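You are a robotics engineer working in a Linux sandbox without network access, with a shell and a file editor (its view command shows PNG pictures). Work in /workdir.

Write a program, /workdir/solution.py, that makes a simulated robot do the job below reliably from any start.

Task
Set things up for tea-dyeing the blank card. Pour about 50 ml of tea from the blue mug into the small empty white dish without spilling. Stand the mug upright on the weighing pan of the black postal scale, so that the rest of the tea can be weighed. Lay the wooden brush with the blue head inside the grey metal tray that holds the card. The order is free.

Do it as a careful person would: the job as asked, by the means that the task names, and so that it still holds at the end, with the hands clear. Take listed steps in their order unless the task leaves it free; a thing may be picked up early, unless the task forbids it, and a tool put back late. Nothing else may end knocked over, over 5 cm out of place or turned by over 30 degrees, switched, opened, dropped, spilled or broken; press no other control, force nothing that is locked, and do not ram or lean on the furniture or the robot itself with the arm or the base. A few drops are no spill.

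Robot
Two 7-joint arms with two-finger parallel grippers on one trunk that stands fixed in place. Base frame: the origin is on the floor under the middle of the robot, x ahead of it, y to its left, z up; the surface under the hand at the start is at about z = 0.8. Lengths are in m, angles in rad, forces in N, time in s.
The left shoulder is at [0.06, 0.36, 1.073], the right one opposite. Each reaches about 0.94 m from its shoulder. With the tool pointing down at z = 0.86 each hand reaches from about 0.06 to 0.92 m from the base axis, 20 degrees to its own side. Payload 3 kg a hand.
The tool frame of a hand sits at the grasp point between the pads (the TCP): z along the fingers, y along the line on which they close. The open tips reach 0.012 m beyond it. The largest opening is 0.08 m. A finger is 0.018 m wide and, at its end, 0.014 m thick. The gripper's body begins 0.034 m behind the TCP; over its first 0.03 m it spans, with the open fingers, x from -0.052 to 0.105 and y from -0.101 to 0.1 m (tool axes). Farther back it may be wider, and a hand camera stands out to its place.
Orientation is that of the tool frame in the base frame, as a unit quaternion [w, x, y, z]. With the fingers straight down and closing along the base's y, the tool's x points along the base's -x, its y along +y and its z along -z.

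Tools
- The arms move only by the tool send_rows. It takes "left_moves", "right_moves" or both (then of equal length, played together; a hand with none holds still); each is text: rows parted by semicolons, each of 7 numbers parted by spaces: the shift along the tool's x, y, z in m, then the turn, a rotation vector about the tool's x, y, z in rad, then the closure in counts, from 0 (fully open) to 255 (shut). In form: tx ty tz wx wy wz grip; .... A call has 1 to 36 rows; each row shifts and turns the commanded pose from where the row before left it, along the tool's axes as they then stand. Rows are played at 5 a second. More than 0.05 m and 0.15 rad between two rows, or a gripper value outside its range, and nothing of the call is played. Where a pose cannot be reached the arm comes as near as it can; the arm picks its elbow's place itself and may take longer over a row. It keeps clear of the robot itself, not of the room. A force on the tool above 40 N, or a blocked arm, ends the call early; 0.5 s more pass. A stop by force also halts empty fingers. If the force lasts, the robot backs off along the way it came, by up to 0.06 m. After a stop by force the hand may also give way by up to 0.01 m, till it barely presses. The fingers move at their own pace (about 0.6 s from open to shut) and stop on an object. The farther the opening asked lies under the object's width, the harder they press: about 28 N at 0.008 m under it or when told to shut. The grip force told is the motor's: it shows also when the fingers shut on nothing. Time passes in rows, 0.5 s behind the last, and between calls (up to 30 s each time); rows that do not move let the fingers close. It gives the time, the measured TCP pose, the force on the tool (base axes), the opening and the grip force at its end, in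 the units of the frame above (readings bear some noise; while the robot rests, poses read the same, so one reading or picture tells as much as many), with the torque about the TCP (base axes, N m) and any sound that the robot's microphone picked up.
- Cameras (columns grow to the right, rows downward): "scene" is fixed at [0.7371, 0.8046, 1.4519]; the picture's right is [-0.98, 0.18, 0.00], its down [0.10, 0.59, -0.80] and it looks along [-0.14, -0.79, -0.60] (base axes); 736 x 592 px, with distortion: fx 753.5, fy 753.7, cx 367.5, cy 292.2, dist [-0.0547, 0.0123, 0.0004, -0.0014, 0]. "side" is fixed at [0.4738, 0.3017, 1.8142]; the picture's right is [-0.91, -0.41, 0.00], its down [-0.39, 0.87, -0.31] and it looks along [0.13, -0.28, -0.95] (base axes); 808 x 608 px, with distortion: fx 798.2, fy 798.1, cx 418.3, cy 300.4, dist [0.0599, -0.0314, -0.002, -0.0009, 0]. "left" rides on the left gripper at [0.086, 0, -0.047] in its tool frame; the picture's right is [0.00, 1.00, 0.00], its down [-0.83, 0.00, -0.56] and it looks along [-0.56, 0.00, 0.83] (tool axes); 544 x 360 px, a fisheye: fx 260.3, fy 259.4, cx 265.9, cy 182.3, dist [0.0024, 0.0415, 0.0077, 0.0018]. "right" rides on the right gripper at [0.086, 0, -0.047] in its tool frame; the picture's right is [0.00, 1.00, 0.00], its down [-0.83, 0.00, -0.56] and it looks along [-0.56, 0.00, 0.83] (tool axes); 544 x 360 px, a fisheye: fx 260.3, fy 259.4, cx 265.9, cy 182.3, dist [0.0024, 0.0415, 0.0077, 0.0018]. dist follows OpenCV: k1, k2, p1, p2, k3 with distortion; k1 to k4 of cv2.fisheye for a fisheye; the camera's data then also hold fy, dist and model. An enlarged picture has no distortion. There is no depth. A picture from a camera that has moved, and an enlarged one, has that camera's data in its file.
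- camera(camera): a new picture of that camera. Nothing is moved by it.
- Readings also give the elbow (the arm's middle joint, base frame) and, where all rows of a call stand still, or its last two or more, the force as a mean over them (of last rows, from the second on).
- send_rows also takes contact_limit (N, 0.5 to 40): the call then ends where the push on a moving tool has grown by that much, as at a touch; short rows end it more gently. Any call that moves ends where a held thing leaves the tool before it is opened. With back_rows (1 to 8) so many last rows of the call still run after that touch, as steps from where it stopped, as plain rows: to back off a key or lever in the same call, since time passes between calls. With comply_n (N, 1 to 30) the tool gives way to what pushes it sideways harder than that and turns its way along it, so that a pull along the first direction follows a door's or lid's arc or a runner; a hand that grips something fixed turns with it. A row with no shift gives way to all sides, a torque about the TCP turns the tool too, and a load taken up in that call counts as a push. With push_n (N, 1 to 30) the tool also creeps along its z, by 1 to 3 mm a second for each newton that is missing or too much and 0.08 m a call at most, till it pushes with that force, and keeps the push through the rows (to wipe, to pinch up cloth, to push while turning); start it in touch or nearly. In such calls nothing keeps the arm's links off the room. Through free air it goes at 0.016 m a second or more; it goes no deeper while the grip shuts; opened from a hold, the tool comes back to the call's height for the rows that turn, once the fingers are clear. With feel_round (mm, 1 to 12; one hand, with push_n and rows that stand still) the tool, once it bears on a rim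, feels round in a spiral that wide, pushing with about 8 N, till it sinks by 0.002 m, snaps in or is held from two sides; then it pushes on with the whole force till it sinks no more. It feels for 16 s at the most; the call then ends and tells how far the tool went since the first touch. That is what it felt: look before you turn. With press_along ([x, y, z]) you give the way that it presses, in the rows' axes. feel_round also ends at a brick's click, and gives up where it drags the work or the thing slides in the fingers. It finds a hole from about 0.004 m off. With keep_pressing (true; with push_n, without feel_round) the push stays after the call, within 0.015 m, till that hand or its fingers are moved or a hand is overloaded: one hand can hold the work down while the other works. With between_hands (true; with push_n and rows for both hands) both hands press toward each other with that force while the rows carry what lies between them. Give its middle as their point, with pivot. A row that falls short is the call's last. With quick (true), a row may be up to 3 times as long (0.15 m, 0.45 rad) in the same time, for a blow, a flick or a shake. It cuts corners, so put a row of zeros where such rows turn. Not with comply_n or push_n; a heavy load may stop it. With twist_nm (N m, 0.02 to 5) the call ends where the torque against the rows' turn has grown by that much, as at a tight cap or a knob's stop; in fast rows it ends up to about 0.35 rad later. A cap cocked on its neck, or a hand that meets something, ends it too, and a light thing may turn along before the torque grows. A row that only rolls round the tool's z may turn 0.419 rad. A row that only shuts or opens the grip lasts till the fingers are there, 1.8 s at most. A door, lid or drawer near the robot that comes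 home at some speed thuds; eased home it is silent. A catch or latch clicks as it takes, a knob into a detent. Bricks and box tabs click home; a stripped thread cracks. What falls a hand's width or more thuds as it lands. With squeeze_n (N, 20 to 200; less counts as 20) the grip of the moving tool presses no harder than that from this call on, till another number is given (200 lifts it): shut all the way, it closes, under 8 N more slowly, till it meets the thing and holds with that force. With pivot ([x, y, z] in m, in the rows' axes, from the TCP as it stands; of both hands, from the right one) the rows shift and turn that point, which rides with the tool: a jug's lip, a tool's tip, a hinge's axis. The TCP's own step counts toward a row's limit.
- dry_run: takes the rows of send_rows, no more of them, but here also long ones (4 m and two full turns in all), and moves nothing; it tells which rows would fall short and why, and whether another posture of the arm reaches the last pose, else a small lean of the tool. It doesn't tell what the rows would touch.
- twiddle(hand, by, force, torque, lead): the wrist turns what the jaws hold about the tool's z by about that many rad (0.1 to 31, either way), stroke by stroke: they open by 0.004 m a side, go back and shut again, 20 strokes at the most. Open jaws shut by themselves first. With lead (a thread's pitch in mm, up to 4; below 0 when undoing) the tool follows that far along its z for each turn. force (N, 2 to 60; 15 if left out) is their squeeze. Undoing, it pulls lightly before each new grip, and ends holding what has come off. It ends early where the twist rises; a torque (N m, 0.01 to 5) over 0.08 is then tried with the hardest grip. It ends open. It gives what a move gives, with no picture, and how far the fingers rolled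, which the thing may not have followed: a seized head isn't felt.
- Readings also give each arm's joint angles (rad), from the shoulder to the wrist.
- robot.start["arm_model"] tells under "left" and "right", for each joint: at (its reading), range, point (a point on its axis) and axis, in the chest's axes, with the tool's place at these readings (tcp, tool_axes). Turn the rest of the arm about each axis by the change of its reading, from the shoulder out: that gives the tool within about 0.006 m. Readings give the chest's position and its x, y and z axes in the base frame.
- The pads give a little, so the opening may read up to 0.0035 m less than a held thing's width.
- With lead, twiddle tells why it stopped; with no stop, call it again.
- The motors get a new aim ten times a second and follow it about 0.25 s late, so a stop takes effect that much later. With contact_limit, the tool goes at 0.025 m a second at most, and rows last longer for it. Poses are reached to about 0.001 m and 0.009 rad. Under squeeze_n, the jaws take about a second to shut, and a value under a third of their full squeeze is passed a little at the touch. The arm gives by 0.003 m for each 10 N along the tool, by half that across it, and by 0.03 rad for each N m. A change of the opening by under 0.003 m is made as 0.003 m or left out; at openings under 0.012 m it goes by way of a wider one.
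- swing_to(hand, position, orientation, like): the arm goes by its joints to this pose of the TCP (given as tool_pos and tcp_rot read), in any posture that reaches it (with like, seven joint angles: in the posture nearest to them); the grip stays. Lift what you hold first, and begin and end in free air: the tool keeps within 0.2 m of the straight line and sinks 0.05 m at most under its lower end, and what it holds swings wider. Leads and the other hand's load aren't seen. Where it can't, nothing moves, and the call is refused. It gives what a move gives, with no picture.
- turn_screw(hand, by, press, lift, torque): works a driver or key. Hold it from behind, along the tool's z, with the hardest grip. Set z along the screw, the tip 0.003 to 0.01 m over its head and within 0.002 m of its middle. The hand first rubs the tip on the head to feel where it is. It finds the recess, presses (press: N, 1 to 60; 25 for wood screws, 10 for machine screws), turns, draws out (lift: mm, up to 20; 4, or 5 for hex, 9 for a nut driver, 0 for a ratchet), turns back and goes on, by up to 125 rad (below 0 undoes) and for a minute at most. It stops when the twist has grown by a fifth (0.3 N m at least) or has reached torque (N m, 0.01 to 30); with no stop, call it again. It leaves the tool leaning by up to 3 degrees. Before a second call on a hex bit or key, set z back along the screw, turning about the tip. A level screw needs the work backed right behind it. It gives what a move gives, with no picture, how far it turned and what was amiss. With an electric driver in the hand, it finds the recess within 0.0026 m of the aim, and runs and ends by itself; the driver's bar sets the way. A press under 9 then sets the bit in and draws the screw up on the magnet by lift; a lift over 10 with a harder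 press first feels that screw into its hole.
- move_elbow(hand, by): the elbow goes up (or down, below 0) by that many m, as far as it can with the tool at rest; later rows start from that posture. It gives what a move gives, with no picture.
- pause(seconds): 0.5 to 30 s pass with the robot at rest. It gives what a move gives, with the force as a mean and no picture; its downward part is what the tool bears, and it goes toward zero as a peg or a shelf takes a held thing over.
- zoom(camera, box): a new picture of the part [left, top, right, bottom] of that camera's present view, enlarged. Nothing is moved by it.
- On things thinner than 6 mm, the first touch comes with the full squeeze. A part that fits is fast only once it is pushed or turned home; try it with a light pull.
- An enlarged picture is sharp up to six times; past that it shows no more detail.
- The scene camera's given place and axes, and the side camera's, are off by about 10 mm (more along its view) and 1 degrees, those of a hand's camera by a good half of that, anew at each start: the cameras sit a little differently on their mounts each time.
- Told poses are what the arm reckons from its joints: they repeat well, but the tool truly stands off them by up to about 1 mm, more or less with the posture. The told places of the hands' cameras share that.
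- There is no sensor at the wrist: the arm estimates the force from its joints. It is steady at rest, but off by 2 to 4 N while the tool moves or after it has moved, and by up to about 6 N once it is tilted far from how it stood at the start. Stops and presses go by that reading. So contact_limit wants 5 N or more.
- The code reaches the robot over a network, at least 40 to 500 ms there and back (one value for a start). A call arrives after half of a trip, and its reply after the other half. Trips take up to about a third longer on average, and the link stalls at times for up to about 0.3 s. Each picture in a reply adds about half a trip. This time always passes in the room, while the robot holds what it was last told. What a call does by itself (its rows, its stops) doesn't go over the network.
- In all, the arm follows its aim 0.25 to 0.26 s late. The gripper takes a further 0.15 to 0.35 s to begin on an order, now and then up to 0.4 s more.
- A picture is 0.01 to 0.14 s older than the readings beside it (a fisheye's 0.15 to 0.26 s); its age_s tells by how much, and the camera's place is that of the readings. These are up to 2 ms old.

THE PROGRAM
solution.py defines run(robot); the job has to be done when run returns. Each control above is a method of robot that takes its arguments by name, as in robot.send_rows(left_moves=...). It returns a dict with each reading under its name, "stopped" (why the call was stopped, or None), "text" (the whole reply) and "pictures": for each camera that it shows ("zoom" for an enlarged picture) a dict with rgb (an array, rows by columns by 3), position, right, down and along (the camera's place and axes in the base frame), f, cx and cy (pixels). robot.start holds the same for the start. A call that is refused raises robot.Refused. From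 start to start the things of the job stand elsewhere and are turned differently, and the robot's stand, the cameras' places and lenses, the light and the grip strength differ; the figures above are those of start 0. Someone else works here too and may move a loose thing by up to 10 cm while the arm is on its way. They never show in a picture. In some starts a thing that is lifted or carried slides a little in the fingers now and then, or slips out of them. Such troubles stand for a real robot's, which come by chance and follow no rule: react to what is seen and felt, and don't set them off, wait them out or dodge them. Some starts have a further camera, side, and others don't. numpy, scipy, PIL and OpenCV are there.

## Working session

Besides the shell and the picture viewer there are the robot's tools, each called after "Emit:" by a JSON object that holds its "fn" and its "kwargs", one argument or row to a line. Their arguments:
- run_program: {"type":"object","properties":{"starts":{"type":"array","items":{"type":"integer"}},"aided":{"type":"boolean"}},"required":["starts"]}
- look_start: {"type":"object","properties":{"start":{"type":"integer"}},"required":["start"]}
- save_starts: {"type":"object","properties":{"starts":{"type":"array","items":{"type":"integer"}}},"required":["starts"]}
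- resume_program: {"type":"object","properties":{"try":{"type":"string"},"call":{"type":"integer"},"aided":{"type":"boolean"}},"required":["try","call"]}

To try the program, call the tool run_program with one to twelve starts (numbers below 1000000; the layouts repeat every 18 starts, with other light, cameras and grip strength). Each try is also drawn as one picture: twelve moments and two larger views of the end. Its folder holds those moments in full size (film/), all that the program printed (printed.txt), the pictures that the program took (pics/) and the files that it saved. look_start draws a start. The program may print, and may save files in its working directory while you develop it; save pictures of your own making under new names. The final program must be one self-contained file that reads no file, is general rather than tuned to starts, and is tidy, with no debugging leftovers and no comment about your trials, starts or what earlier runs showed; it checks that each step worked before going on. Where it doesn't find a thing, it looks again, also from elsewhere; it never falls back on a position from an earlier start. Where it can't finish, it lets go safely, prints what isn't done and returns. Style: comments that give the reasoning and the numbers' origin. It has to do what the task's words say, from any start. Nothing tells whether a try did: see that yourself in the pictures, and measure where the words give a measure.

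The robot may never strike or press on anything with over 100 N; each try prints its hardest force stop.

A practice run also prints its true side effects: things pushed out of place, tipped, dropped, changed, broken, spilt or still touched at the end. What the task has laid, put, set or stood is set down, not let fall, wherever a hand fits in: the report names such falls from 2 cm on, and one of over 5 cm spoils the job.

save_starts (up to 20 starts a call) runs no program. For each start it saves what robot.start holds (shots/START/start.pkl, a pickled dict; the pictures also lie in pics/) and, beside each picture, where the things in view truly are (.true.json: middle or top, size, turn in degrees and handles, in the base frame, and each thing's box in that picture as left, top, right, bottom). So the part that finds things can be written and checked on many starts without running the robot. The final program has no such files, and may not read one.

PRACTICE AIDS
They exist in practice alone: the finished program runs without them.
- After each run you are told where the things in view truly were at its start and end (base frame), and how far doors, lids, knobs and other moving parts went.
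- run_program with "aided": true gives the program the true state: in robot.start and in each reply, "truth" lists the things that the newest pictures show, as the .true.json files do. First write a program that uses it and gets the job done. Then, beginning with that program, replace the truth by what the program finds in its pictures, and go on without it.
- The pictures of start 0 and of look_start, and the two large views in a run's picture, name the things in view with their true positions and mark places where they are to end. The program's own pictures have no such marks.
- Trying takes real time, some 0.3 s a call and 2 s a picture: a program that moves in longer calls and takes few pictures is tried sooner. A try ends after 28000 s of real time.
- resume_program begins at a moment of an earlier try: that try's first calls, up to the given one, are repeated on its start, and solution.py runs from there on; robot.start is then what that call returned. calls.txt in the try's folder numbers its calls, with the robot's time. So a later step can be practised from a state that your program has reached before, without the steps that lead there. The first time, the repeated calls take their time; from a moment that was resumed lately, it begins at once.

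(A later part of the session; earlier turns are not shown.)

```bash
cd /workdir/dev; cat src/d_find.py
```

```text
# ------------------------------------------------------------------ the things (sizes in m)

COUNTER_Z = 0.8
COUNTER_DEPTH = 0.45
MUG_HEIGHT, MUG_RADIUS, MUG_BODY, MUG_FOOT = 0.095, 0.040, 0.039, 0.037
MUG_DEPTH, MUG_BORE = 0.0885, 0.0343
MUG_GLAZE = 0.0382          # radius at which the blue glaze meets the white on top of the rim
# The middle line of the handle: distance from the mug's axis, height over its foot.
MUG_HANDLE = np.array([(0.047, 0.081), (0.056, 0.081), (0.065, 0.074), (0.071, 0.060),
                       (0.069, 0.046), (0.060, 0.033), (0.049, 0.026)])
DISH_HEIGHT, DISH_RADIUS = 0.030, 0.042
DISH_RIDGE = 0.0412         # radius of the top of its rim
SCALE_SIZE, SCALE_HEIGHT = (0.22, 0.17), 0.018
SCALE_DISPLAY, SCALE_PAN = -0.086, 0.018    # their middles along the scale's length
TRAY_SIZE, TRAY_HEIGHT = (0.24, 0.18), 0.014
BRUSH_LENGTH, BRUSH_WIDTH, BRUSH_HEAD, BRUSH_THICKNESS = 0.206, 0.036, 0.058, 0.008


class Thing:
    """Where something stands: `place` (x, y, z), its `yaw`, and whatever else was measured.

    To the hands it is a block: a rectangle of `size`, grown by `radius`, that ends at `top`.
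    """

    def __init__(self, place, yaw=0.0, size=(0.0, 0.0), radius=0.0, top=None, **more):
        self.place, self.yaw = np.array(place, float), float(yaw)
        self.size, self.radius = np.array(size, float), radius
        self.top = self.place[2] if top is None else top
        self.__dict__.update(more)

    def local(self, points):
        """Points in the thing's own level axes."""
        return (np.asarray(points) - self.place) @ turn(self.yaw * UP)

    def beside(self, points):
        """How far points are outside the thing, seen from above."""
        outside = np.abs(self.local(points)[..., :2]) - self.size / 2
        return np.linalg.norm(np.maximum(outside, 0), axis=-1) + np.minimum(outside.max(-1), 0) - self.radius

    def gap(self, points):
        return np.maximum(self.beside(points), points[..., 2] - self.top).min()


def colour_masks(view):
    """Which pixels are of the colours looked for, by the ratios of red, green and blue."""
    red, green, blue = np.moveaxis(np.log(view.balanced() + 8.0), -1, 0)
    return {"blue": (blue - red > 0.33) & (green - red > 0.0) & (blue - green > 0.15),
            "wood": (red - blue > 0.5) & (red - green > 0.15) & (green - blue > 0.2),
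            "purple": (blue - green > 0.35) & (red - green > 0.15),
            "green": (green - red > 0.25) & (green - blue > 0.2)}


class Survey:
    """Pictures laid over one another as a map of the counter, or of its part `around` a thing."""

    CELL = 0.002

    def __init__(self, views, around=None, reach=0.28):
        low, high = ((0.30, -0.62), (1.04, 0.66)) if around is None else (around.place - reach, around.place + reach)
        self.xs, self.ys = (np.arange(low[k], high[k], self.CELL) for k in (0, 1))
        self.cells = np.stack(np.meshgrid(self.xs, self.ys, [0.0], indexing="ij"), -1)[:, :, 0]
        self.views = views
        self.masks = [colour_masks(view) for view in views]
        self.laid = {}

    def lay(self, images, height):
        """Each view's image at that height over the counter, and where the view has sight."""
        if height not in self.laid:
            points = self.cells + (COUNTER_Z + height) * UP
            self.laid[height] = ([view.pixels(points).astype(np.float32) for view in self.views],
                                 np.array([clear_of_hand(view, points) for view in self.views]))
        pixels, seen = self.laid[height]
        return np.array([cv2.remap(image.astype(np.float32), at, None, cv2.INTER_LINEAR)
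                         for image, at in zip(images, pixels)]), seen

    def colour(self, name, height):
        """The share of the views in which each cell has that colour."""
        maps, seen = self.lay([masks[name] for masks in self.masks], height)
        return (maps * seen).sum(0) / np.maximum(seen.sum(0), 1)

    def edges(self, height):
        """Edge strength (0 to 1) with the doubled angle of its normal as two layers; sight as a third.

        Doubling makes it blind to which side is lighter, since glare turns the tray from dark to
        white; faint edges count almost as much as strong ones, since the dish is white on white.
        """
        maps, seen = self.lay([view.brightness() for view in self.views], height)
        total = np.zeros(maps.shape[1:], complex)
        for image, mask in zip(maps, seen):
            slope = ndimage.gaussian_filter(image, 0.7, (1, 0)) + 1j * ndimage.gaussian_filter(image, 0.7, (0, 1))
            total += mask * slope ** 2 / (np.abs(slope) ** 2 + 0.02 ** 2)
        total /= np.maximum(seen.sum(0), 1)
        return [cv2.GaussianBlur(layer.astype(np.float32), (0, 0), 0.8) for layer in (total.real, total.imag, seen.any(0))]

    def match(self, edges, outline):
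        """For each cell, how well an outline centred there lies along the edges (up to 1).

        What is out of sight doesn't count against it, as long as two fifths of it are seen.
        """
        points, outward = outline[0], outline[2]
        spots = np.rint(points[:, :2] / self.CELL).astype(int)
        half = np.abs(spots).max()
        doubled = (outward[:, 0] + 1j * outward[:, 1]) ** 2
        sums = []
        for layer, weights in zip(edges, (doubled.real, doubled.imag, 1.0)):
            kernel = np.zeros((2 * half + 1,) * 2, np.float32)
            np.add.at(kernel, tuple((spots + half).T), weights / len(points))
            sums.append(cv2.filter2D(layer, -1, kernel, borderType=cv2.BORDER_CONSTANT))
        return (sums[0] + sums[1]) / np.maximum(sums[2], 0.4)

    def best(self, score, allowed, height):
        cell = np.unravel_index(np.where(allowed, score, -1).argmax(), score.shape)
        return self.cells[cell] + (COUNTER_Z + height) * UP, score[cell] if allowed[cell] else -1

    def best_rectangle(self, size, height, allowed, yaws=np.radians(np.arange(-90, 90, 2))):
        edges = self.edges(height)
        found = [(*self.best(self.match(edges, rectangle_outline((0, 0, 0), yaw, size)), allowed, height), yaw)
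                 for yaw in yaws]
        place, score, yaw = max(found, key=lambda one: one[1])
        return Thing(place, yaw, size, score=score)

    def off(self, things, margin):
        """The cells that are further than `margin` outside these things."""
        clear = np.ones(self.cells.shape[:2], bool)
        for thing in things:
            if thing is not None:
                clear &= thing.beside(self.cells) > margin
        return clear

    def blobs(self, mask):
        """The connected patches of a mask as arrays of cells, largest first."""
        labels, count = ndimage.label(mask, np.ones((3, 3)))
        sizes = np.bincount(labels.ravel(), minlength=count + 1)[1:]
        return [self.cells[labels == label + 1] for label in np.argsort(-sizes)[:6]]


def rectangle_outline(place, yaw, size, gap=0.004):
    """A level rectangle's sides, short of the corners, which may be rounded."""
    rows = []
    for side in range(4):
        outward, along = heading(yaw + side * np.pi / 2), heading(yaw + (side + 1) * np.pi / 2)
        half = size[1 - side % 2] / 2 - 0.012
        rows += [(place + outward * size[side % 2] / 2 + along * at, along, outward)
                 for at in np.arange(-half, half, gap)]
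    return tuple(np.stack(rows, 1))


def circle_outline(centre, radius, axes=np.eye(3), angles=np.linspace(0, 2 * np.pi, 120, endpoint=False)):
    outward = heading(angles) @ axes.T
    return centre + radius * outward, heading(angles + np.pi / 2) @ axes.T, outward


def find_wall(survey):
    """The x of the wall: of two long edges a counter's depth apart, the far one."""
    middle = np.abs(survey.ys - 0.05) < 0.35
    lines = np.clip(survey.edges(0.0)[0][:, middle].mean(1), 0, None)
    lines = ndimage.maximum_filter1d(lines, 3)
    depth = round(COUNTER_DEPTH / survey.CELL)
    pairs = np.sqrt(lines[depth:]) + np.sqrt(lines[:-depth])
    return survey.xs[depth + ndimage.uniform_filter1d(pairs, 3).argmax()]


def find_scale(survey, on_counter):
    """The scale, with its yaw pointing from the display to the pan; None if it isn't seen."""
    maps, seen = survey.lay([view.brightness() for view in survey.views], SCALE_HEIGHT)
    # Glare lies elsewhere in each view, so the darkest view tells the top's own shade.
    shade = np.array([image - np.percentile(image[mask & on_counter], 75) if (mask & on_counter).any() else image
                      for image, mask in zip(maps, seen)])
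    shade = np.where(seen, shade, 0.0).min(0)
    dark = ndimage.uniform_filter((shade < -1.0).astype(float), round(0.14 / survey.CELL))
    scale = survey.best_rectangle(SCALE_SIZE, SCALE_HEIGHT, on_counter & (dark > 0.5))
    if scale.score < 0.35:
        return None
    local = scale.local(survey.cells)
    ends = [np.median(shade[(np.abs(local[..., 0] - side * SCALE_DISPLAY) < 0.010) & (np.abs(local[..., 1]) < 0.026)])
            for side in (1, -1)]
    if ends[1] > ends[0]:
        scale.yaw = wrap(scale.yaw + np.pi)
    return scale


def find_tray(survey, on_counter, scale):
    """The tray: a rectangle of its size that is not the scale; or None."""
    tray = survey.best_rectangle(TRAY_SIZE, TRAY_HEIGHT, on_counter & survey.off([scale], 0.06))
    return tray if tray.score > 0.3 else None


def find_dishes(survey, on_counter, others):
    """Places that may be the dish, the likeliest first: rings of its rim's size and height."""
    score = survey.match(survey.edges(DISH_HEIGHT), circle_outline(np.zeros(3), DISH_RIDGE))
    allowed = on_counter & survey.off(others, 0.01)
    dishes = []
    for _ in range(3):
        place, fit = survey.best(score, allowed, DISH_HEIGHT)
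        if fit > 0.2:
            dishes.append(Thing(place, radius=DISH_RADIUS, score=fit))
            allowed = allowed & survey.off(dishes, 0.01)
    return dishes


def find_mug(survey, on_counter, scale):
    """The mug: `place` is the middle of its rim and `yaw` points to its handle; or None."""
    blobs = survey.blobs(on_counter & (survey.colour("blue", 0.045) > 0.6))
    # The brush's head is blue too, but covers less than 20 square centimetres.
    if not blobs or len(blobs[0]) * survey.CELL ** 2 < 0.0020:
        return None
    steps = np.arange(-0.05, 0.0501, 0.0025)
    feet = blobs[0].mean(0) + COUNTER_Z * UP + np.stack(np.meshgrid(steps, steps, [0.0]), -1).reshape(-1, 3)
    if scale is not None:
        feet[scale.beside(feet) < 0, 2] = scale.top
    votes, counts = 0, 0
    for view, masks in zip(survey.views, survey.masks):
        facing = np.arctan2(*(view.position - feet.mean(0))[1::-1])
        front = heading(facing + np.radians(np.arange(-75, 76, 25)))
        flanks = heading(facing + np.radians([-90, 90]))
        # Blue on the wall that faces the camera; not blue beside it, before it, or in the opening.
        inside = [front * MUG_RADIUS + height * UP for height in (0.010, 0.035, 0.060, 0.087)]
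        outside = [flanks * (MUG_RADIUS + 0.006) + height * UP for height in (0.015, 0.04, 0.06, 0.08)]
        outside += [front * (MUG_RADIUS + 0.006), front * 0.030 + MUG_HEIGHT * UP]
        for offsets, sign in ((inside, 1), (outside, -1)):
            points = feet[:, None] + np.vstack(offsets)
            seen = clear_of_hand(view, points)
            blue = sample(masks["blue"].astype(np.float32), view.pixels(points))
            votes, counts = votes + (sign * (2 * blue - 1) * seen).sum(1), counts + seen.sum(1)
    best = votes.argmax()
    if votes[best] < max(20, 0.5 * counts[best]):
        return None
    return Thing(feet[best] + MUG_HEIGHT * UP, handle_yaw(survey.views, survey.masks, feet[best]),
                 radius=MUG_RADIUS, score=votes[best] / counts[best])


def handle_yaw(views, all_masks, foot):
    """The direction in which a handle would explain the blue seen outside the mug's body."""
    yaws = np.radians(np.arange(0, 360, 4))
    arcs = foot + heading(yaws)[:, None] * MUG_HANDLE[:, :1] + MUG_HANDLE[:, 1:] * UP
    body = np.vstack([circle_outline(foot + height * UP, MUG_RADIUS + 0.003)[0] for height in (0, MUG_HEIGHT)])
    votes = np.zeros(len(yaws))
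    for view, masks in zip(views, all_masks):
        pixels = view.pixels(arcs)
        telling = clear_of_hand(view, arcs) & (sample(view.shadow([body]), pixels) < 0.5)
        votes += ((2 * sample(masks["blue"].astype(np.float32), pixels) - 1) * telling).sum(1)
    return wrap(yaws[ndimage.gaussian_filter1d(votes, 1.5, mode="wrap").argmax()])


def find_brush(survey, on_counter):
    """The brush: `place` is its middle and `yaw` points to its head; or None."""
    wood, blue = (survey.colour(name, BRUSH_THICKNESS * 0.75) for name in ("wood", "blue"))
    best = None
    for blob in survey.blobs(on_counter & (ndimage.gaussian_filter(wood, 0.8) > 0.4)):
        if len(blob) < 60:
            break
        axis = np.linalg.svd(blob - blob.mean(0), full_matrices=False)[2][0]
        for ahead in (axis, -axis):
            aside = np.cross(UP, ahead)
            middles = blob.mean(0) + np.arange(-0.06, 0.11, 0.001)[:, None] * ahead

            def share(layer, first, last, width):
                strip = (np.linspace(first, last, 12)[:, None, None] * ahead
                         + np.array([-width, 0, width])[:, None] * aside).reshape(-1, 3)
                cells = ((middles[:, None] + strip)[..., :2] - survey.cells[0, 0, :2]) / survey.CELL
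                return sample(layer, cells[..., ::-1]).mean(1)

            # Wood from the tail to the neck and no further, then blue to the tip.
            tail, neck, tip = -BRUSH_LENGTH / 2, BRUSH_LENGTH / 2 - BRUSH_HEAD, BRUSH_LENGTH / 2
            handle, head = share(wood, tail + 0.015, neck, 0.003), share(blue, neck, tip, 0.008)
            ends = (share(wood, neck - 0.01, neck, 0.003) - share(wood, neck, neck + 0.01, 0.003)
                    + share(wood, tail, tail + 0.02, 0.003) - share(wood, tail - 0.02, tail, 0.003))
            score = handle + 0.5 * head + 0.25 * ends
            at = score.argmax()
            if handle[at] > 0.45 and head[at] > 0.3 and (best is None or score[at] > best.score):
                best = Thing(middles[at] + (COUNTER_Z + BRUSH_THICKNESS) * UP, bearing(ahead),
                             (BRUSH_LENGTH, BRUSH_WIDTH), score=score[at])
    return best


def find_bystanders(survey, on_counter):
    """What else stands high enough to meet the hand, as upright cylinders (radius, height)."""
    found = []
    # The spray bottle is 0.1 m wide and 0.225 m tall; the sponge 0.09 by 0.06 m and 0.032 m tall.
    for colour, level, radius, height in (("purple", 0.04, 0.062, 0.23), ("green", 0.03, 0.058, 0.033)):
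        for blob in survey.blobs(on_counter & (survey.colour(colour, level) > 0.6))[:1]:
            if len(blob) * survey.CELL ** 2 > 0.001:
                found.append(Thing(blob.mean(0) + COUNTER_Z * UP, radius=radius, top=COUNTER_Z + height, colour=colour))
    return found
```

```bash
cd /workdir/dev; cat src/e_close.py src/f_arm.py
```

```text
# ------------------------------------------------------------------ measuring from close by

# Standing, the mug can only be elsewhere on the top; held, it can only sink and tilt between the pads.
STANDING_SPREAD = (0.006, 0.006, 0.001, 0.004, 0.004)
HELD_SPREAD = (0.0006, 0.0015, 0.006, 0.1, 0.04)


def held_volume(tilt):
    """The ml that the mug holds when tilted so far: its bore below the level of the lip."""
    across = np.linspace(-MUG_BORE, MUG_BORE, 200)
    depth = np.clip(MUG_DEPTH - np.multiply.outer(np.tan(tilt), MUG_BORE - across), 0, None)
    return 1e6 * (2 * np.sqrt(MUG_BORE ** 2 - across ** 2) * depth).sum(-1) * (across[1] - across[0])


def tilt_holding(volume):
    tilts = np.radians(np.arange(89.0, -0.1, -0.25))
    return np.interp(volume, held_volume(tilts), tilts)


def fit_rim(view, mug):
    """The middle of a standing mug's rim, from the line where its blue glaze ends; or None."""
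    reach = view.focal[0] / np.linalg.norm(mug.place - view.position) * 0.001
    centre, on_edge = fit_outline(view, view.blueness(), lambda at: circle_outline(at, MUG_GLAZE), mug.place,
                                  [0.01, 0.01, 0.004], np.ceil(reach * np.array([8, 4, 1.5, 0.6])), 1.5)
    print("rim", np.round(centre, 4), round(on_edge.mean(), 2))  #DEV
    return centre if on_edge.mean() > 0.45 and abs(centre[2] - mug.place[2]) < 0.006 else None


def tea_depth(view, rim):
    """How far under the rim the tea stands: where the white far wall turns dark; or None."""
    far = bearing(rim - view.position) + np.radians(np.arange(-40, 41, 4))
    depths = np.arange(0.005, MUG_DEPTH, 0.00025)
    points = rim + MUG_BORE * heading(far) - depths[:, None, None] * UP
    sight = points - view.position
    opening = view.position + sight * (rim[2] - view.position[2]) / sight[..., 2:]
    in_sight = level_distance(opening, rim) < MUG_BORE - 0.001
    shade = np.log(sample(cv2.GaussianBlur(view.rgb[..., 1:].mean(-1), (0, 0), 1.0), view.pixels(points)) + 6.0)
    drop = -ndimage.gaussian_filter1d(shade, 3, axis=0, order=1, mode="nearest") * in_sight
    # The tea may still be rocking a little, so the line may lie aslant.
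    aside = np.sin(far - far.mean())
    rows = np.arange(len(depths))[:, None]
    lines = [ndimage.map_coordinates(drop, np.broadcast_arrays(rows + slant * aside, np.arange(len(far))), order=1).mean(1)
             for slant in np.arange(-12, 13, 2)]
    strength = np.max(lines, 0)
    print("level", round(depths[strength.argmax()], 4), round(strength.max(), 3))  #DEV
    return depths[strength.argmax()] if strength.max() > 0.02 else None


def mug_outline(pose, eye):
    """The edge of the mug's blue body as seen from `eye`: both flanks, the foot, the rim."""
    sight = placed(np.linalg.inv(pose), eye)
    facing, half = bearing(sight), np.arccos(min(MUG_BODY / np.hypot(*sight[:2]), 1.0))
    rows = [(MUG_BODY * heading(angle) - depth * UP, UP, heading(angle))
            for angle in (facing - half, facing + half) for depth in np.linspace(0.012, 0.084, 9)]
    for angle in facing + half * np.linspace(-0.8, 0.8, 21):
        outward, along = heading(angle), heading(angle + np.pi / 2)
        rows += [(MUG_FOOT * outward - (MUG_HEIGHT - 0.003) * UP, along, -UP),
                 (MUG_GLAZE * outward, along, UP)]
    points, tangents, outward = np.stack(rows, 1)
    return placed(pose, points), tangents @ pose[:3, :3].T, outward @ pose[:3, :3].T


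def shifted_mug(pose, tcp, change):
    """A mug's pose shifted along its x, y and z, and tilted about its x and y at the TCP."""
    pivot = placed(np.linalg.inv(pose), tcp)
    return pose @ frame(pivot, turn([*change[3:], 0.0])) @ frame(change[:3] - pivot)


def clear_outline(view, pose, handle, tcp):
    """Which points of the mug's outline are in the picture, and off the handle and the fingers."""
    arc = placed(pose, heading(handle) * MUG_HANDLE[:, :1] + (MUG_HANDLE[:, 1:] - MUG_HEIGHT) * UP)
    points = mug_outline(pose, view.position)[0]
    apart = np.linalg.norm(unit(points - view.position)[:, None] - unit(arc - view.position), axis=-1)
    free = (apart * np.linalg.norm(arc - view.position, axis=-1)).min(1) > 0.010
    return free & view.shows(view.pixels(points), 6) & (np.linalg.norm(points - tcp, axis=1) > 0.017)


def slid_mug(view, last, handle, tcp):
    """Roughly how a held mug hangs now: since its last pose it may have sunk, drooped and swung."""
    free = clear_outline(view, last, handle, tcp)
    outline = tuple(part[free] for part in mug_outline(last, view.position))
    body, normals = placed(np.linalg.inv(last), outline[0]), outline_in_picture(view, outline)[1]
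    changes = np.array(list(itertools.product([0.0], [0.0], np.arange(0.002, -0.025, -0.002),
                                              np.radians(np.arange(-16, 17, 2)), np.radians(np.arange(-4, 21, 2)))))
    poses = [shifted_mug(last, tcp, change) for change in changes]
    pixels = view.pixels([placed(pose, body) for pose in poses])
    image = view.blueness()
    steps = np.clip(sample(image, pixels - 4 * normals) - sample(image, pixels + 4 * normals), -15, 15) / 15
    return poses[(steps.mean(1) - 0.01 * np.linalg.norm(changes / HELD_SPREAD, axis=1)).argmax()]


def fit_mug(view, guess, handle, tcp, spread):
    """The pose of a mug right before the hand, and the share of its outline that was found.

    A mug's pose has its origin in the middle of the rim and z up its axis; `handle` is the
    handle's direction in it. `spread` is how far it may be off the guess, as for shifted_mug.
    """
    free = clear_outline(view, guess, handle, tcp)

    def model(change):
        return tuple(part[free] for part in mug_outline(shifted_mug(guess, tcp, change), view.position))

    reaches = (20, 9, 4, 2) if spread is STANDING_SPREAD else (7, 4, 2)
    change, on_edge = fit_outline(view, view.blueness(), model, np.zeros(5), spread, reaches, 2.0, -1)
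    print("mugfit", np.round(change[:3] * 1000, 1), np.round(np.degrees(change[3:]), 1), free.sum(), round(on_edge.mean(), 2))  #DEV
    return shifted_mug(guess, tcp, change), on_edge.mean()


def fit_dish(view, dish):
    """The middle of the dish's rim, and for each point of the rim in sight whether it was found."""
    angles = np.linspace(0, 2 * np.pi, 120, endpoint=False)
    angles = angles[clear_of_hand(view, circle_outline(dish.place, DISH_RADIUS)[0])]
    if len(angles) < 20:
        return dish.place, np.zeros(0, bool)
    reach = view.focal[0] / np.linalg.norm(dish.place - view.position) * 0.001
    image = cv2.GaussianBlur(view.brightness(), (0, 0), max(0.7, 0.3 * reach))
    centre, on_edge = fit_outline(view, image, lambda at: circle_outline(at, DISH_RIDGE, angles=angles), dish.place,
                                  [0.005, 0.005, 1e-5], np.ceil(reach * np.array([5, 4, 3])), 0.008 / reach, polarity=0)
    print("dish", np.round(centre, 4), len(angles), round(on_edge.mean(), 2))  #DEV
    return centre, on_edge


def still_there(view, thing):
    """Whether edges of a rectangular thing, both lengthwise and across, are where they were."""
    points, _, outward = rectangle_outline(thing.place, thing.yaw, thing.size)
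    seen = clear_of_hand(view, points)
    ends = np.abs(outward[seen] @ heading(thing.yaw)) > 0.5
    if min(ends.sum(), (~ends).sum()) < 6:
        return False

    def model(change):
        outline = rectangle_outline(thing.place + (*change[:2], 0.0), thing.yaw + change[2], thing.size)
        return tuple(part[seen] for part in outline)

    change, on_edge = fit_outline(view, view.brightness(), model, np.zeros(3), (0.004, 0.004, 0.02), (12, 6, 4), 0.05, 0)
    print("there", np.round(change, 4), ends.sum(), (~ends).sum(), round(on_edge[ends].mean(), 2), round(on_edge[~ends].mean(), 2))  #DEV
    return min(on_edge[ends].mean(), on_edge[~ends].mean()) > 0.5 and np.hypot(*change[:2]) < 0.012


# ------------------------------------------------------------------ the arms

ROW_TIME = 0.2
OPEN, SHUT = 0, 255


def grip_for(opening):
    return round(SHUT * (1 - opening / 0.08))


def tool_pose(position, yaw, pitch):
    """Fingers down and closing across `yaw`, their tips leant that way by `pitch`."""
    return frame(position, turn(yaw * UP) @ turn([0.0, -pitch, 0.0]) @ np.diag([-1.0, 1.0, -1.0]))


def step_between(first, second):
    """The row that leads from one pose to the next."""
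    step = np.linalg.inv(first) @ second
    return np.r_[step[:3, 3], Rotation.from_matrix(step[:3, :3]).as_rotvec()]


def eased(seconds):
    """How much of a move is done after each row, if it eases in and out so that tea doesn't slosh.

    `seconds` is how long it would last at its top speed throughout.
    """
    shares = np.linspace(0, 1, int(1.5 * seconds / ROW_TIME) + 2)[1:]
    return shares ** 2 * (3 - 2 * shares)


def glide(start, end, speed=0.22, spin=0.65):
    """A pose for each row of a straight move."""
    step = step_between(start, end)
    seconds = max(np.linalg.norm(step[:3]) / speed, np.linalg.norm(step[3:]) / spin)
    return [start @ frame(share * step[:3], turn(share * step[3:])) for share in eased(seconds)]


class Arm:
    """One arm with its hand and camera."""

    def __init__(self, robot, name):
        self.robot, self.name = robot, name
        self.side = 1 if name == "left" else -1
        self.shoulder = np.add(robot.start["chest position"], robot.start["arm_model"][name]["point"][0])
        self.grip = OPEN
        self.load = []          # what the hand carries, as clouds of points in the tool frame
        self.pitch = 0.0        # the pitch at which the load is upright
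        self.mount, self.mount_fit = np.zeros(6), 0.0
        self.note(robot.start)

    def note(self, reply):
        w, x, y, z = reply[self.name + "_tcp_rot"]
        self.pose = frame(reply[self.name + "_tool_pos"], Rotation.from_quat([x, y, z, w]).as_matrix())
        self.width = reply[self.name + "_grip_width"]
        self.stopped = reply["stopped"]
        self.last = reply  #DEV

    def rows(self, poses):
        steps = [step_between(*pair) for pair in zip([self.pose, *poses], poses)]
        return {self.name + "_moves": "; ".join(" ".join(f"{value:.5f}" for value in step) + f" {self.grip}"
                                                for step in steps)}

    def play(self, poses, **options):
        """Go through the poses, one a row. False if something ended the move early."""
        for first in range(0, len(poses), 36):
            self.note(self.robot.send_rows(**self.rows(poses[first:first + 36]), **options))
            if self.stopped:
                print("stopped", self.name, self.last["t"], self.stopped[:150], np.round(self.pose[:3, 3], 4), self.last[self.name + "_wrist_force"])  #DEV
                return False
        return True

    def go(self, pose, speed=0.22, spin=0.65, **options):
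        """Glide to a pose and come to rest. False if the hand didn't get there."""
        done = self.play(glide(self.pose, pose, speed, spin) + [pose], **options)
        miss = step_between(self.pose, pose)
        if done and (np.linalg.norm(miss[:3]) > 0.003 or np.linalg.norm(miss[3:]) > 0.02): print("missed", self.name, self.last["t"], np.round(pose[:3, 3], 3), np.round(miss, 4), self.last["text"][:200])  #DEV
        return done and np.linalg.norm(miss[:3]) < 0.008 and np.linalg.norm(miss[3:]) < 0.04

    def feel_down(self, distance):
        """Sink by up to that much, slowly enough for a soft stop. True if it met something."""
        # 0.0015 m a row: the stop comes 0.25 s late, which then adds about 6 N.
        poses = [raised(self.pose, -down) for down in np.arange(0.0015, distance + 0.001, 0.0015)]
        return not self.play(poses, contact_limit=6.0)

    def set_grip(self, grip):
        self.grip = grip
        self.play([self.pose])

    def spare_reach(self, pose):
        """How much further the arm could stretch in that pose."""
        # By the arm's model the wrist circles the tool's z 0.207 m behind the TCP at a radius of
        # 0.088 m, and upper arm and forearm together are 0.719 m long.
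        shoulder = (self.shoulder - pose[:3, 3]) @ pose[:3, :3]
        return 0.719 - np.hypot(np.hypot(*shoulder[:2]) - 0.088, shoulder[2] + 0.207)

    def can_play(self, poses):
        try:
            reply = self.robot.dry_run(**self.rows(poses))
        except self.robot.Refused:
            return False
        if "every row" not in reply["text"]: print("dry", reply["text"][:160])  #DEV
        return self.name + " hand would fall short" not in reply

    def view_of(self, picture):
        """A picture of this hand's camera; with open fingers it also tells how the camera sits."""
        if self.width > 0.079 and self.mount_fit < 0.9:
            mount, fit = measure_mount(picture)
            if fit > max(self.mount_fit, 0.5):
                self.mount, self.mount_fit = mount, fit
        return View(picture, self.mount, self.width, [placed(self.pose, points) for points in self.load])

    def look(self):
        return self.view_of(self.robot.camera(camera=self.name)["pictures"][self.name])

    def zoom(self, view, place, radius):
        """An enlarged picture of what lies within `radius` of a place in the present view."""
        middle = view.pixels(place)
        half = view.focal[0] * radius / np.linalg.norm(place - view.position)
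        box = np.clip([middle - half, middle + half], 0, view.rgb.shape[1::-1]).astype(int)
        if np.ptp(box, axis=0).min() < half:
            return view
        picture = self.robot.zoom(camera=self.name, box=box.ravel().tolist())["pictures"]["zoom"]
        return View(picture, self.mount, view.opening, view.load)


def box_points(low, high, step=0.02):
    """Points on the faces of a box."""
    lines = [np.linspace(a, b, int(abs(b - a) / step) + 2) for a, b in zip(low, high)]
    points = np.stack(np.meshgrid(*lines), -1).reshape(-1, 3)
    return points[(np.isclose(points, low) | np.isclose(points, high)).any(1)]


# The hand behind the fingers, in the tool frame: body, its thicker middle, camera, plug, wrist.
HAND = np.vstack([box_points((-0.023, -0.102, -0.112), (0.023, 0.102, -0.034)),
                  box_points((-0.031, -0.05, -0.112), (0.031, 0.05, -0.034)),
                  box_points((0.06, -0.02, -0.09), (0.112, 0.02, -0.047)),
                  box_points((-0.054, -0.03, -0.09), (-0.031, 0.03, -0.046)),
                  box_points((-0.056, -0.06, -0.29), (0.056, 0.09, -0.113), 0.03)])


def finger_points(opening):
    return np.vstack([box_points((-0.01, side * opening / 2, -0.034), (0.01, side * (opening / 2 + 0.015), 0.01))
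                      for side in (1, -1)])
```

```bash
cd /workdir/dev; cat src/g_room.py src/j_run.py src/z_dev.py; cat build.sh x.sh lib.py t4.py
```

```text
# ------------------------------------------------------------------ the counter and the ways over it

SHELF_Z, SHELF_DEPTH = 1.43, 0.24
# Where the hands look over the counter from, in turn: x, y (mirrored for the right hand), z, pitch.
LOOKOUTS = [(0.48, 0.17, 1.12, 0.1), (0.58, 0.22, 1.06, -0.15), (0.44, 0.28, 1.04, 0.3), (0.62, 0.15, 1.08, 0.05)]
REST = {"left": (0.38, 0.45, 1.12), "right": (0.38, -0.30, 1.12)}
# Loads are carried just clear of what lies below, so that one that slips doesn't fall far,
# and in short legs, so that the hold can be checked on the way.
CARRY_GAP, CARRY_LEG, CARRY_SPEED = 0.013, 0.11, 0.12
LOW = 0.05                  # a load goes over things up to this height, and round taller ones


def penalty(margin, least, ample):
    """0 for an ample margin, rising to 1 at the least one that will do; infinite below that."""
    return np.inf if margin < least else (max(ample - margin, 0.0) / (ample - least)) ** 2


class Room:
    """What is known about the counter, and the hands' moves and looks above it."""

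    def __init__(self, robot):
        self.arms = [Arm(robot, "left"), Arm(robot, "right")]
        self.old_views = [arm.view_of(robot.start["pictures"][arm.name]) for arm in self.arms]
        self.wall = np.inf
        self.scale = self.tray = self.dish = self.mug = self.brush = None
        self.bystanders = []

    def things(self, but=None):
        known = [self.scale, self.tray, self.dish, self.mug, self.brush, *self.bystanders]
        return [thing for thing in known if thing is not None and thing is not but]

    def clearance(self, points, but=None):
        """The least gap between these points and the wall, the shelf or a thing."""
        shelf = np.maximum(SHELF_Z - points[:, 2], self.wall - SHELF_DEPTH - points[:, 0])
        return min(self.wall - points[:, 0].max(), shelf.min(), *(thing.gap(points) for thing in self.things(but)))

    def ground(self, points, margin=0.012, but=None):
        """For each point, the z of the counter or of the highest low thing within `margin` of it."""
        tops = np.full(points.shape[:-1], COUNTER_Z)
        for thing in self.things(but):
            if thing.top < COUNTER_Z + LOW:
                tops = np.maximum(tops, thing.top * (thing.beside(points) < margin))
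        return tops

    def on_counter(self, survey, near=None):
        """The cells of the counter's top; with `near`, those to which it may have been moved."""
        ahead = survey.cells[..., 0]
        cells = (ahead < self.wall + 0.004) & (ahead > self.wall - COUNTER_DEPTH)
        return cells if near is None else cells & (level_distance(survey.cells, near.place) < 0.14)

    def travel(self, arm, goal, but=None):
        """Move to a pose: straight if that is clear, else by way of poses higher up and further back."""
        body = np.vstack([HAND, finger_points(arm.width), *arm.load])
        ways = [[goal]] + [[frame(shift) @ arm.pose, frame(shift) @ goal, goal]
                           for shift in ((-0.01, 0, 0.05), (-0.04, 0, 0.10), (-0.14, 0, 0.10))]

        def room_along(way):
            poses = [pose for pair in zip([arm.pose, *way], way) for pose in glide(*pair)]
            return min(self.clearance(placed(pose, body), but) for pose in poses)

        rooms = np.minimum([room_along(way) for way in ways], 0.025)
        # A full mug is carried at about half the speed of an empty hand.
        speed, spin = (0.13, 0.5) if arm.load else (0.22, 0.65)
        if rooms[0] < rooms.max() - 0.003: print("detour", np.round(rooms, 3))  #DEV
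        return all(arm.go(pose, speed, spin) for pose in ways[np.argmax(rooms > rooms.max() - 0.003)])

    def low_way(self, arm, goal, bow, delay):
        """A way to over a goal, bowed to one side, that turns only after a share `delay` of it.

        Gives its cost, its length, and a function from the distance gone to the tool's pose.
        """
        start, shares = arm.pose, np.linspace(0, 1, 25)
        shift = (goal - start)[:3, 3] * (1, 1, 0)
        spin = Rotation.from_matrix(goal[:3, :3] @ start[:3, :3].T).as_rotvec()

        def level(share):
            place = start[:3, 3] + share * shift + 4 * share * (1 - share) * bow * np.cross(UP, shift)
            return frame(place, turn(max(share - delay, 0) / (1 - delay) * spin) @ start[:3, :3])

        poses = [level(share) for share in shares]
        # A turn counts as the way of a point 0.2 m out.
        steps = [np.linalg.norm(step_between(*pair) * np.repeat([1.0, 0.2], 3)) for pair in zip(poses, poses[1:])]
        gone = np.cumsum(np.r_[0.0, steps] + 1e-6)
        loads = np.array([placed(pose, np.vstack(arm.load)) for pose in poses])
        lifts = CARRY_GAP + (self.ground(loads) - loads[..., 2]).max(1)
        lifts = (lifts - 0.7 * np.abs(gone - gone[:, None])).max(1)

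        def pose_at(distance):
            return raised(level(np.interp(distance, gone, shares)), np.interp(distance, gone, lifts))

        cost = gone[-1] + 40 * np.diff(gone) @ (lifts + loads[..., 2].min(1) - COUNTER_Z - CARRY_GAP)[1:]
        body = np.vstack([HAND, *arm.load])
        for pose in map(pose_at, gone[2::2]):
            inside_edge = placed(pose, arm.load[0])[:, 0].min() - (self.wall - COUNTER_DEPTH)
            margins = np.array([self.clearance(placed(pose, body)), arm.spare_reach(pose), inside_edge])
            cost += 30 * np.maximum(0.01 - margins, 0).sum()
        return cost, gone[-1], pose_at

    def carry(self, arm, goal):
        """Take the load one leg toward a pose, whatever its height. True once it is over it."""
        _, length, pose_at = min((self.low_way(arm, goal, bow, delay) for delay in (0.0, 0.4)
                                  for bow in (0.0, -0.2, 0.2, -0.4, 0.4)), key=lambda way: way[0])
        legs = int(length / CARRY_LEG) + 1
        poses = [pose_at(share * length / legs) for share in eased(length / legs / CARRY_SPEED)]
        done = arm.play(glide(arm.pose, pose_at(0.0), 0.06) + poses + poses[-1:])
        print("leg", arm.last["t"], round(length, 3), np.round(arm.pose[:3, 3], 3), arm.width)  #DEV
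        return done and legs == 1

    def free_place(self, arm, near):
        """The tool pose nearest to `near` under which the load has bare counter all round."""
        steps = np.arange(-0.2, 0.201, 0.02)
        for shift in sorted(itertools.product(steps, steps, [0.0]), key=np.linalg.norm):
            pose = frame(shift) @ near
            load = placed(pose, np.vstack(arm.load))
            if (self.ground(load, 0.015).max() == COUNTER_Z and load[:, 0].min() > self.wall - COUNTER_DEPTH + 0.03
                    and arm.spare_reach(pose) > 0.02 and self.clearance(np.vstack([load, placed(pose, HAND)])) > 0.012):
                return pose
        return near

    def rest(self, arm):
        pose = tool_pose(REST[arm.name], 0.0, 0.1)
        if not arm.load and level_distance(arm.pose[:3, 3], pose[:3, 3]) > 0.02:
            self.travel(arm, pose)

    def make_way(self, arm):
        """Take the other hand out of this one's way."""
        for other in self.arms:
            if other is not arm:
                self.rest(other)

    def cheapest(self, options):
        """Of (cost, arm, poses, ...), the cheapest whose poses the arm really reaches; or None."""
        for option in sorted((one for one in options if np.isfinite(one[0])), key=lambda one: one[0])[:40:3]:
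            self.make_way(option[1])
            if option[1].can_play(option[2]):
                return option
        return None

    def survey(self, *wanted):
        """Find all things anew, looking from one place after another till the wanted ones are seen."""
        for x, y, z, pitch in LOOKOUTS:
            # The hand that is further out goes first, so that the two don't meet.
            for arm in sorted(self.arms, key=lambda one: -one.pose[0, 3]):
                self.travel(arm, tool_pose((x, arm.side * y, z), 0.0, arm.pitch if arm.load else pitch))
            views = [arm.look() for arm in self.arms]
            # Earlier pictures fill in what the fingers hide, but mislead if something was moved since.
            for chosen in [views + self.old_views, views][not self.old_views:]:
                self.interpret(Survey(chosen), views)
                if all(getattr(self, name) is not None for name in wanted):
                    self.old_views = []
                    return
            self.old_views = views
        self.old_views = []
        raise Trouble("not found: " + ", ".join(name for name in wanted if getattr(self, name) is None))

    def interpret(self, survey, views):
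        if not np.isfinite(self.wall):
            self.wall = find_wall(survey)
        counter = self.on_counter(survey)
        self.bystanders = find_bystanders(survey, counter) or self.bystanders
        self.scale = find_scale(survey, counter)
        self.tray = find_tray(survey, counter, self.scale)
        self.mug = find_mug(survey, counter, self.scale)
        self.brush = find_brush(survey, counter)
        self.dish = None
        # Other round things can pass for the white dish on the map, but not in an enlarged picture.
        for dish in find_dishes(survey, counter, [self.scale, self.tray, self.mug]):
            rim = circle_outline(dish.place, DISH_RADIUS)[0]
            arm, view = max(zip(self.arms, views), key=lambda pair: clear_of_hand(pair[1], rim).mean()
                            - level_distance(pair[1].position, dish.place))
            dish.place, found = fit_dish(arm.zoom(view, dish.place, 0.06), dish)
            if found.sum() > 70:
                self.dish = dish
                break
        report(self)  #DEV

    def look_at(self, arm, place, height, aside=0.0):
        """A picture from `height` over a place and before it, as steep as the arm's reach allows."""
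        options = []
        outward = bearing(place - arm.shoulder)
        body = np.vstack([HAND, finger_points(arm.width), *arm.load])
        for yaw in outward + np.radians(np.arange(-45, 46, 15)):
            for pitch in [arm.pitch] if arm.load else np.arange(0.1, 0.61, 0.1):
                for more in (0.0, 0.04, 0.08):
                    # The place then lies between the picture's edge and the fingertips.
                    slant = max(0.6, pitch + 0.38)
                    eye = place + (height + more) * (UP - np.tan(slant) * heading(yaw)) + aside * heading(yaw + np.pi / 2)
                    pose = tool_pose(eye, yaw, pitch) @ frame(-CAMERA_PLACE)
                    cost = (pitch + 0.3 * abs(yaw - outward / 2) + 10 * more + penalty(arm.spare_reach(pose), 0.005, 0.03)
                            + penalty(self.clearance(placed(pose, body)), 0.012, 0.035))
                    options.append((cost, arm, [pose]))
        best = self.cheapest(options)
        if best is None:
            raise Trouble("there is no place to look from")
        self.travel(arm, best[2][0])
        return arm.look()

    def find_again(self, arm, name, find, height, aside=0.0):
        """Look at a thing just before it is needed, since someone may have moved it.

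        find(survey, cells) gives the thing or None. If it isn't seen from two places close by,
        the whole counter is surveyed. Gives the picture in which it was found, else None.
        """
        thing = getattr(self, name)
        for more, shift in ((0.0, aside), (0.07, aside + 0.05 * arm.side)):
            view = self.look_at(arm, thing.place, height + more, shift)
            survey = Survey([view])
            found = find(survey, self.on_counter(survey, thing))
            print("again", name, None if found is None else (np.round(found.place, 4), round(np.degrees(found.yaw)), round(found.score, 2)))  #DEV
            if found is not None:
                setattr(self, name, found)
                return view
        self.survey(name)
        return None


def run(robot):
    np.set_printoptions(suppress=True, linewidth=200, legacy="1.25")  #DEV
    room = Room(robot)
    for job in (TeaJob(room), BrushJob(room)):
        if type(job).__name__ in DEVOPT.get("skip", ""): continue  #DEV
        try:
            job.do()
        except Trouble as trouble:
            job.let_go()
            print("Not done:", trouble)
    for arm in room.arms:
        room.rest(arm)
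DEVOPT = {}
TRUTH = {}
def report(room):
    def f(t): return None if t is None else '(%.3f %.3f %.0f)' % (*t.place[:2], np.degrees(t.yaw))
    print('wall %.3f' % room.wall, *[n + ' ' + str(f(getattr(room, n))) for n in ('scale', 'tray', 'dish', 'mug', 'brush')], [f(b) for b in room.bystanders])
def dev_display(job):
    if not DEVOPT.get('display'): return
    arm, room = job.arm, job.room
    d = room.scale.place + SCALE_DISPLAY * heading(room.scale.yaw)
    view = room.look_at(arm, (d + room.dish.place) / 2 + [0.05, 0, 0], 0.25)
    ims = []
    for c, hx, hy, r in ((d, 0.018, 0.04, 0.05), (room.dish.place - 0.02 * UP, 0.08, 0.08, 0.11)):
        z = arm.zoom(view, c, r)
        P = c + np.stack(np.meshgrid(np.linspace(hx, -hx, int(200 * hx / hy)), np.linspace(hy, -hy, 200), [0.0], indexing='ij'), -1)[:, :, 0]
        im = sample(z.rgb, z.pixels(P))
        ims.append(np.clip(im / np.percentile(im, 90) * 220, 0, 255).astype(np.uint8))
    job.shown = getattr(job, 'shown', 0) + 1
    cv2.imwrite('display%d.png' % job.shown, np.vstack(ims)[..., ::-1])
import pickle as _pk
_count = [0]
def _record(f):
    def g(view, *args):
        if DEVOPT.get('record'):
            _count[0] += 1
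            v = {k: x for k, x in view.__dict__.items() if k != 'rgb'}
            a = [('Thing', dict(x.__dict__)) if isinstance(x, Thing) else x for x in args]
            _pk.dump((v, a), open('rec%02d_%s.pkl' % (_count[0], f.__name__), 'wb'))
        return f(view, *args)
    return g
fit_mug, fit_rim, fit_dish, tea_depth, still_there = map(_record, (fit_mug, fit_rim, fit_dish, tea_depth, still_there))
import builtins as _b
def print(*a, **k):
    with open('log.txt', 'a') as f: _b.print(*a, file=f)
    if a and str(a[0]).startswith('Not done'): _b.print(*a)
#!/bin/bash
# build.sh [final] [extra python line]
cd /workdir/dev/src
if [ "$1" = final ]; then cat [a-y]_*.py | grep -v '#DEV' > /workdir/solution.py
else cat [a-z]_*.py > /workdir/solution.py; echo "$1" >> /workdir/solution.py; fi
python3 -m pyflakes /workdir/solution.py 2>/dev/null; python3 -c "import ast;ast.parse(open('/workdir/solution.py').read())"; wc -l /workdir/solution.py
#!/bin/bash
cd /workdir/dev; cat src/[a-z]_*.py exp/$1.py > /workdir/solution.py; shift; for l in "$@"; do echo "$l" >> /workdir/solution.py; done
import glob, json, os, re, sys, pickle
for _f in sorted(glob.glob('/workdir/dev/src/[a-z]_*.py')): exec(open(_f).read())
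np.set_printoptions(precision=4, suppress=True, linewidth=200)
def pic(f):
    f=f[:-4] if f.endswith('.png') else f
    p=json.load(open(f+'.json')); p['rgb']=cv2.imread(f+'.png')[...,::-1].copy()
    return p
def rundir(n): return glob.glob('/workdir/runs/%03d_*'%n)[0]
def pics(n): return sorted(glob.glob(rundir(n)+'/pics/*.png'))
def mount(n,h): return measure_mount(pic(rundir(n)+'/pics/000_'+h))[0]
def draw(view,outlines,gain=1.0,scale=1):
    im=np.clip(view.rgb*gain,0,255).astype(np.uint8)[...,::-1].copy()
    im=cv2.resize(im,None,fx=scale,fy=scale,interpolation=cv2.INTER_CUBIC)
    for pts,c in zip(outlines,[(0,0,255),(0,255,0),(0,255,255),(255,0,255)]):
        for u in (view.pixels(pts)+0.5)*scale-0.5: cv2.circle(im,tuple(np.rint(u*16).astype(int)),12,c,-1,cv2.LINE_AA,4)
    return im
def rec(f):
    v,a=pickle.load(open(f,'rb')); view=View.__new__(View); view.__dict__.update(v); view.rgb=np.asarray(view.picture['rgb'],np.float32)
    def th(d):
        t=Thing.__new__(Thing); t.__dict__.update(d); return t
    return view,[th(x[1]) if isinstance(x,tuple) and len(x)==2 and isinstance(x[0],str) else x for x in a]
def recs(n,name=''): return sorted(glob.glob(rundir(n)+'/**/rec*%s.pkl'%name,recursive=True))
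from lib import *
import builtins,time
P=builtins.print
def L(R,name):
    fs=sorted(glob.glob('/workdir/runs/'+R+'/rec*%s.pkl'%name),key=lambda f:int(re.findall(r'rec(\d+)',f)[0]))
    return [x for x in map(rec,fs) if x[0].fisheye]
ims=[]
for R,name in [('023_start1806','fit_dish'),('023_start38','fit_dish'),('023_start38','still_there'),('023_start1806','still_there')]:
  for v,a in L(R,name)[:7]:
    th=a[0]
    if len(v.load)==2:
        k=v.load[1].reshape(-1,6,3); v.load=[v.load[0],*np.concatenate([k[:-1],k[1:]],1)]
    t=time.time()
    S=Survey([v],th,0.26); h=round(th.place[2]-COUNTER_Z,3)
    E=S.edges(h)
    if name=='fit_dish': sc=S.match(E,circle_outline(np.zeros(3),DISH_RIDGE))
    else: sc=np.max([S.match(E,rectangle_outline((0,0,0),th.yaw+y,th.size)) for y in np.radians([-4,-2,0,2,4])],0)
    d=level_distance(S.cells,th.place)
    p,s=S.best(sc,d<0.016,h); p2,s2=S.best(sc,(d>0.035)&(d<0.12),h)
    m=ndimage.maximum_filter(sc,15)[(d>0.04)&(d<0.11)]
    P(R,name,th.size,np.round((p-th.place)[:2]*1000),round(s,2),'| else',np.round((p2-th.place)[:2]*1000),round(s2,2),np.round(np.percentile(m,[50,90]),2),round(time.time()-t,2))
```

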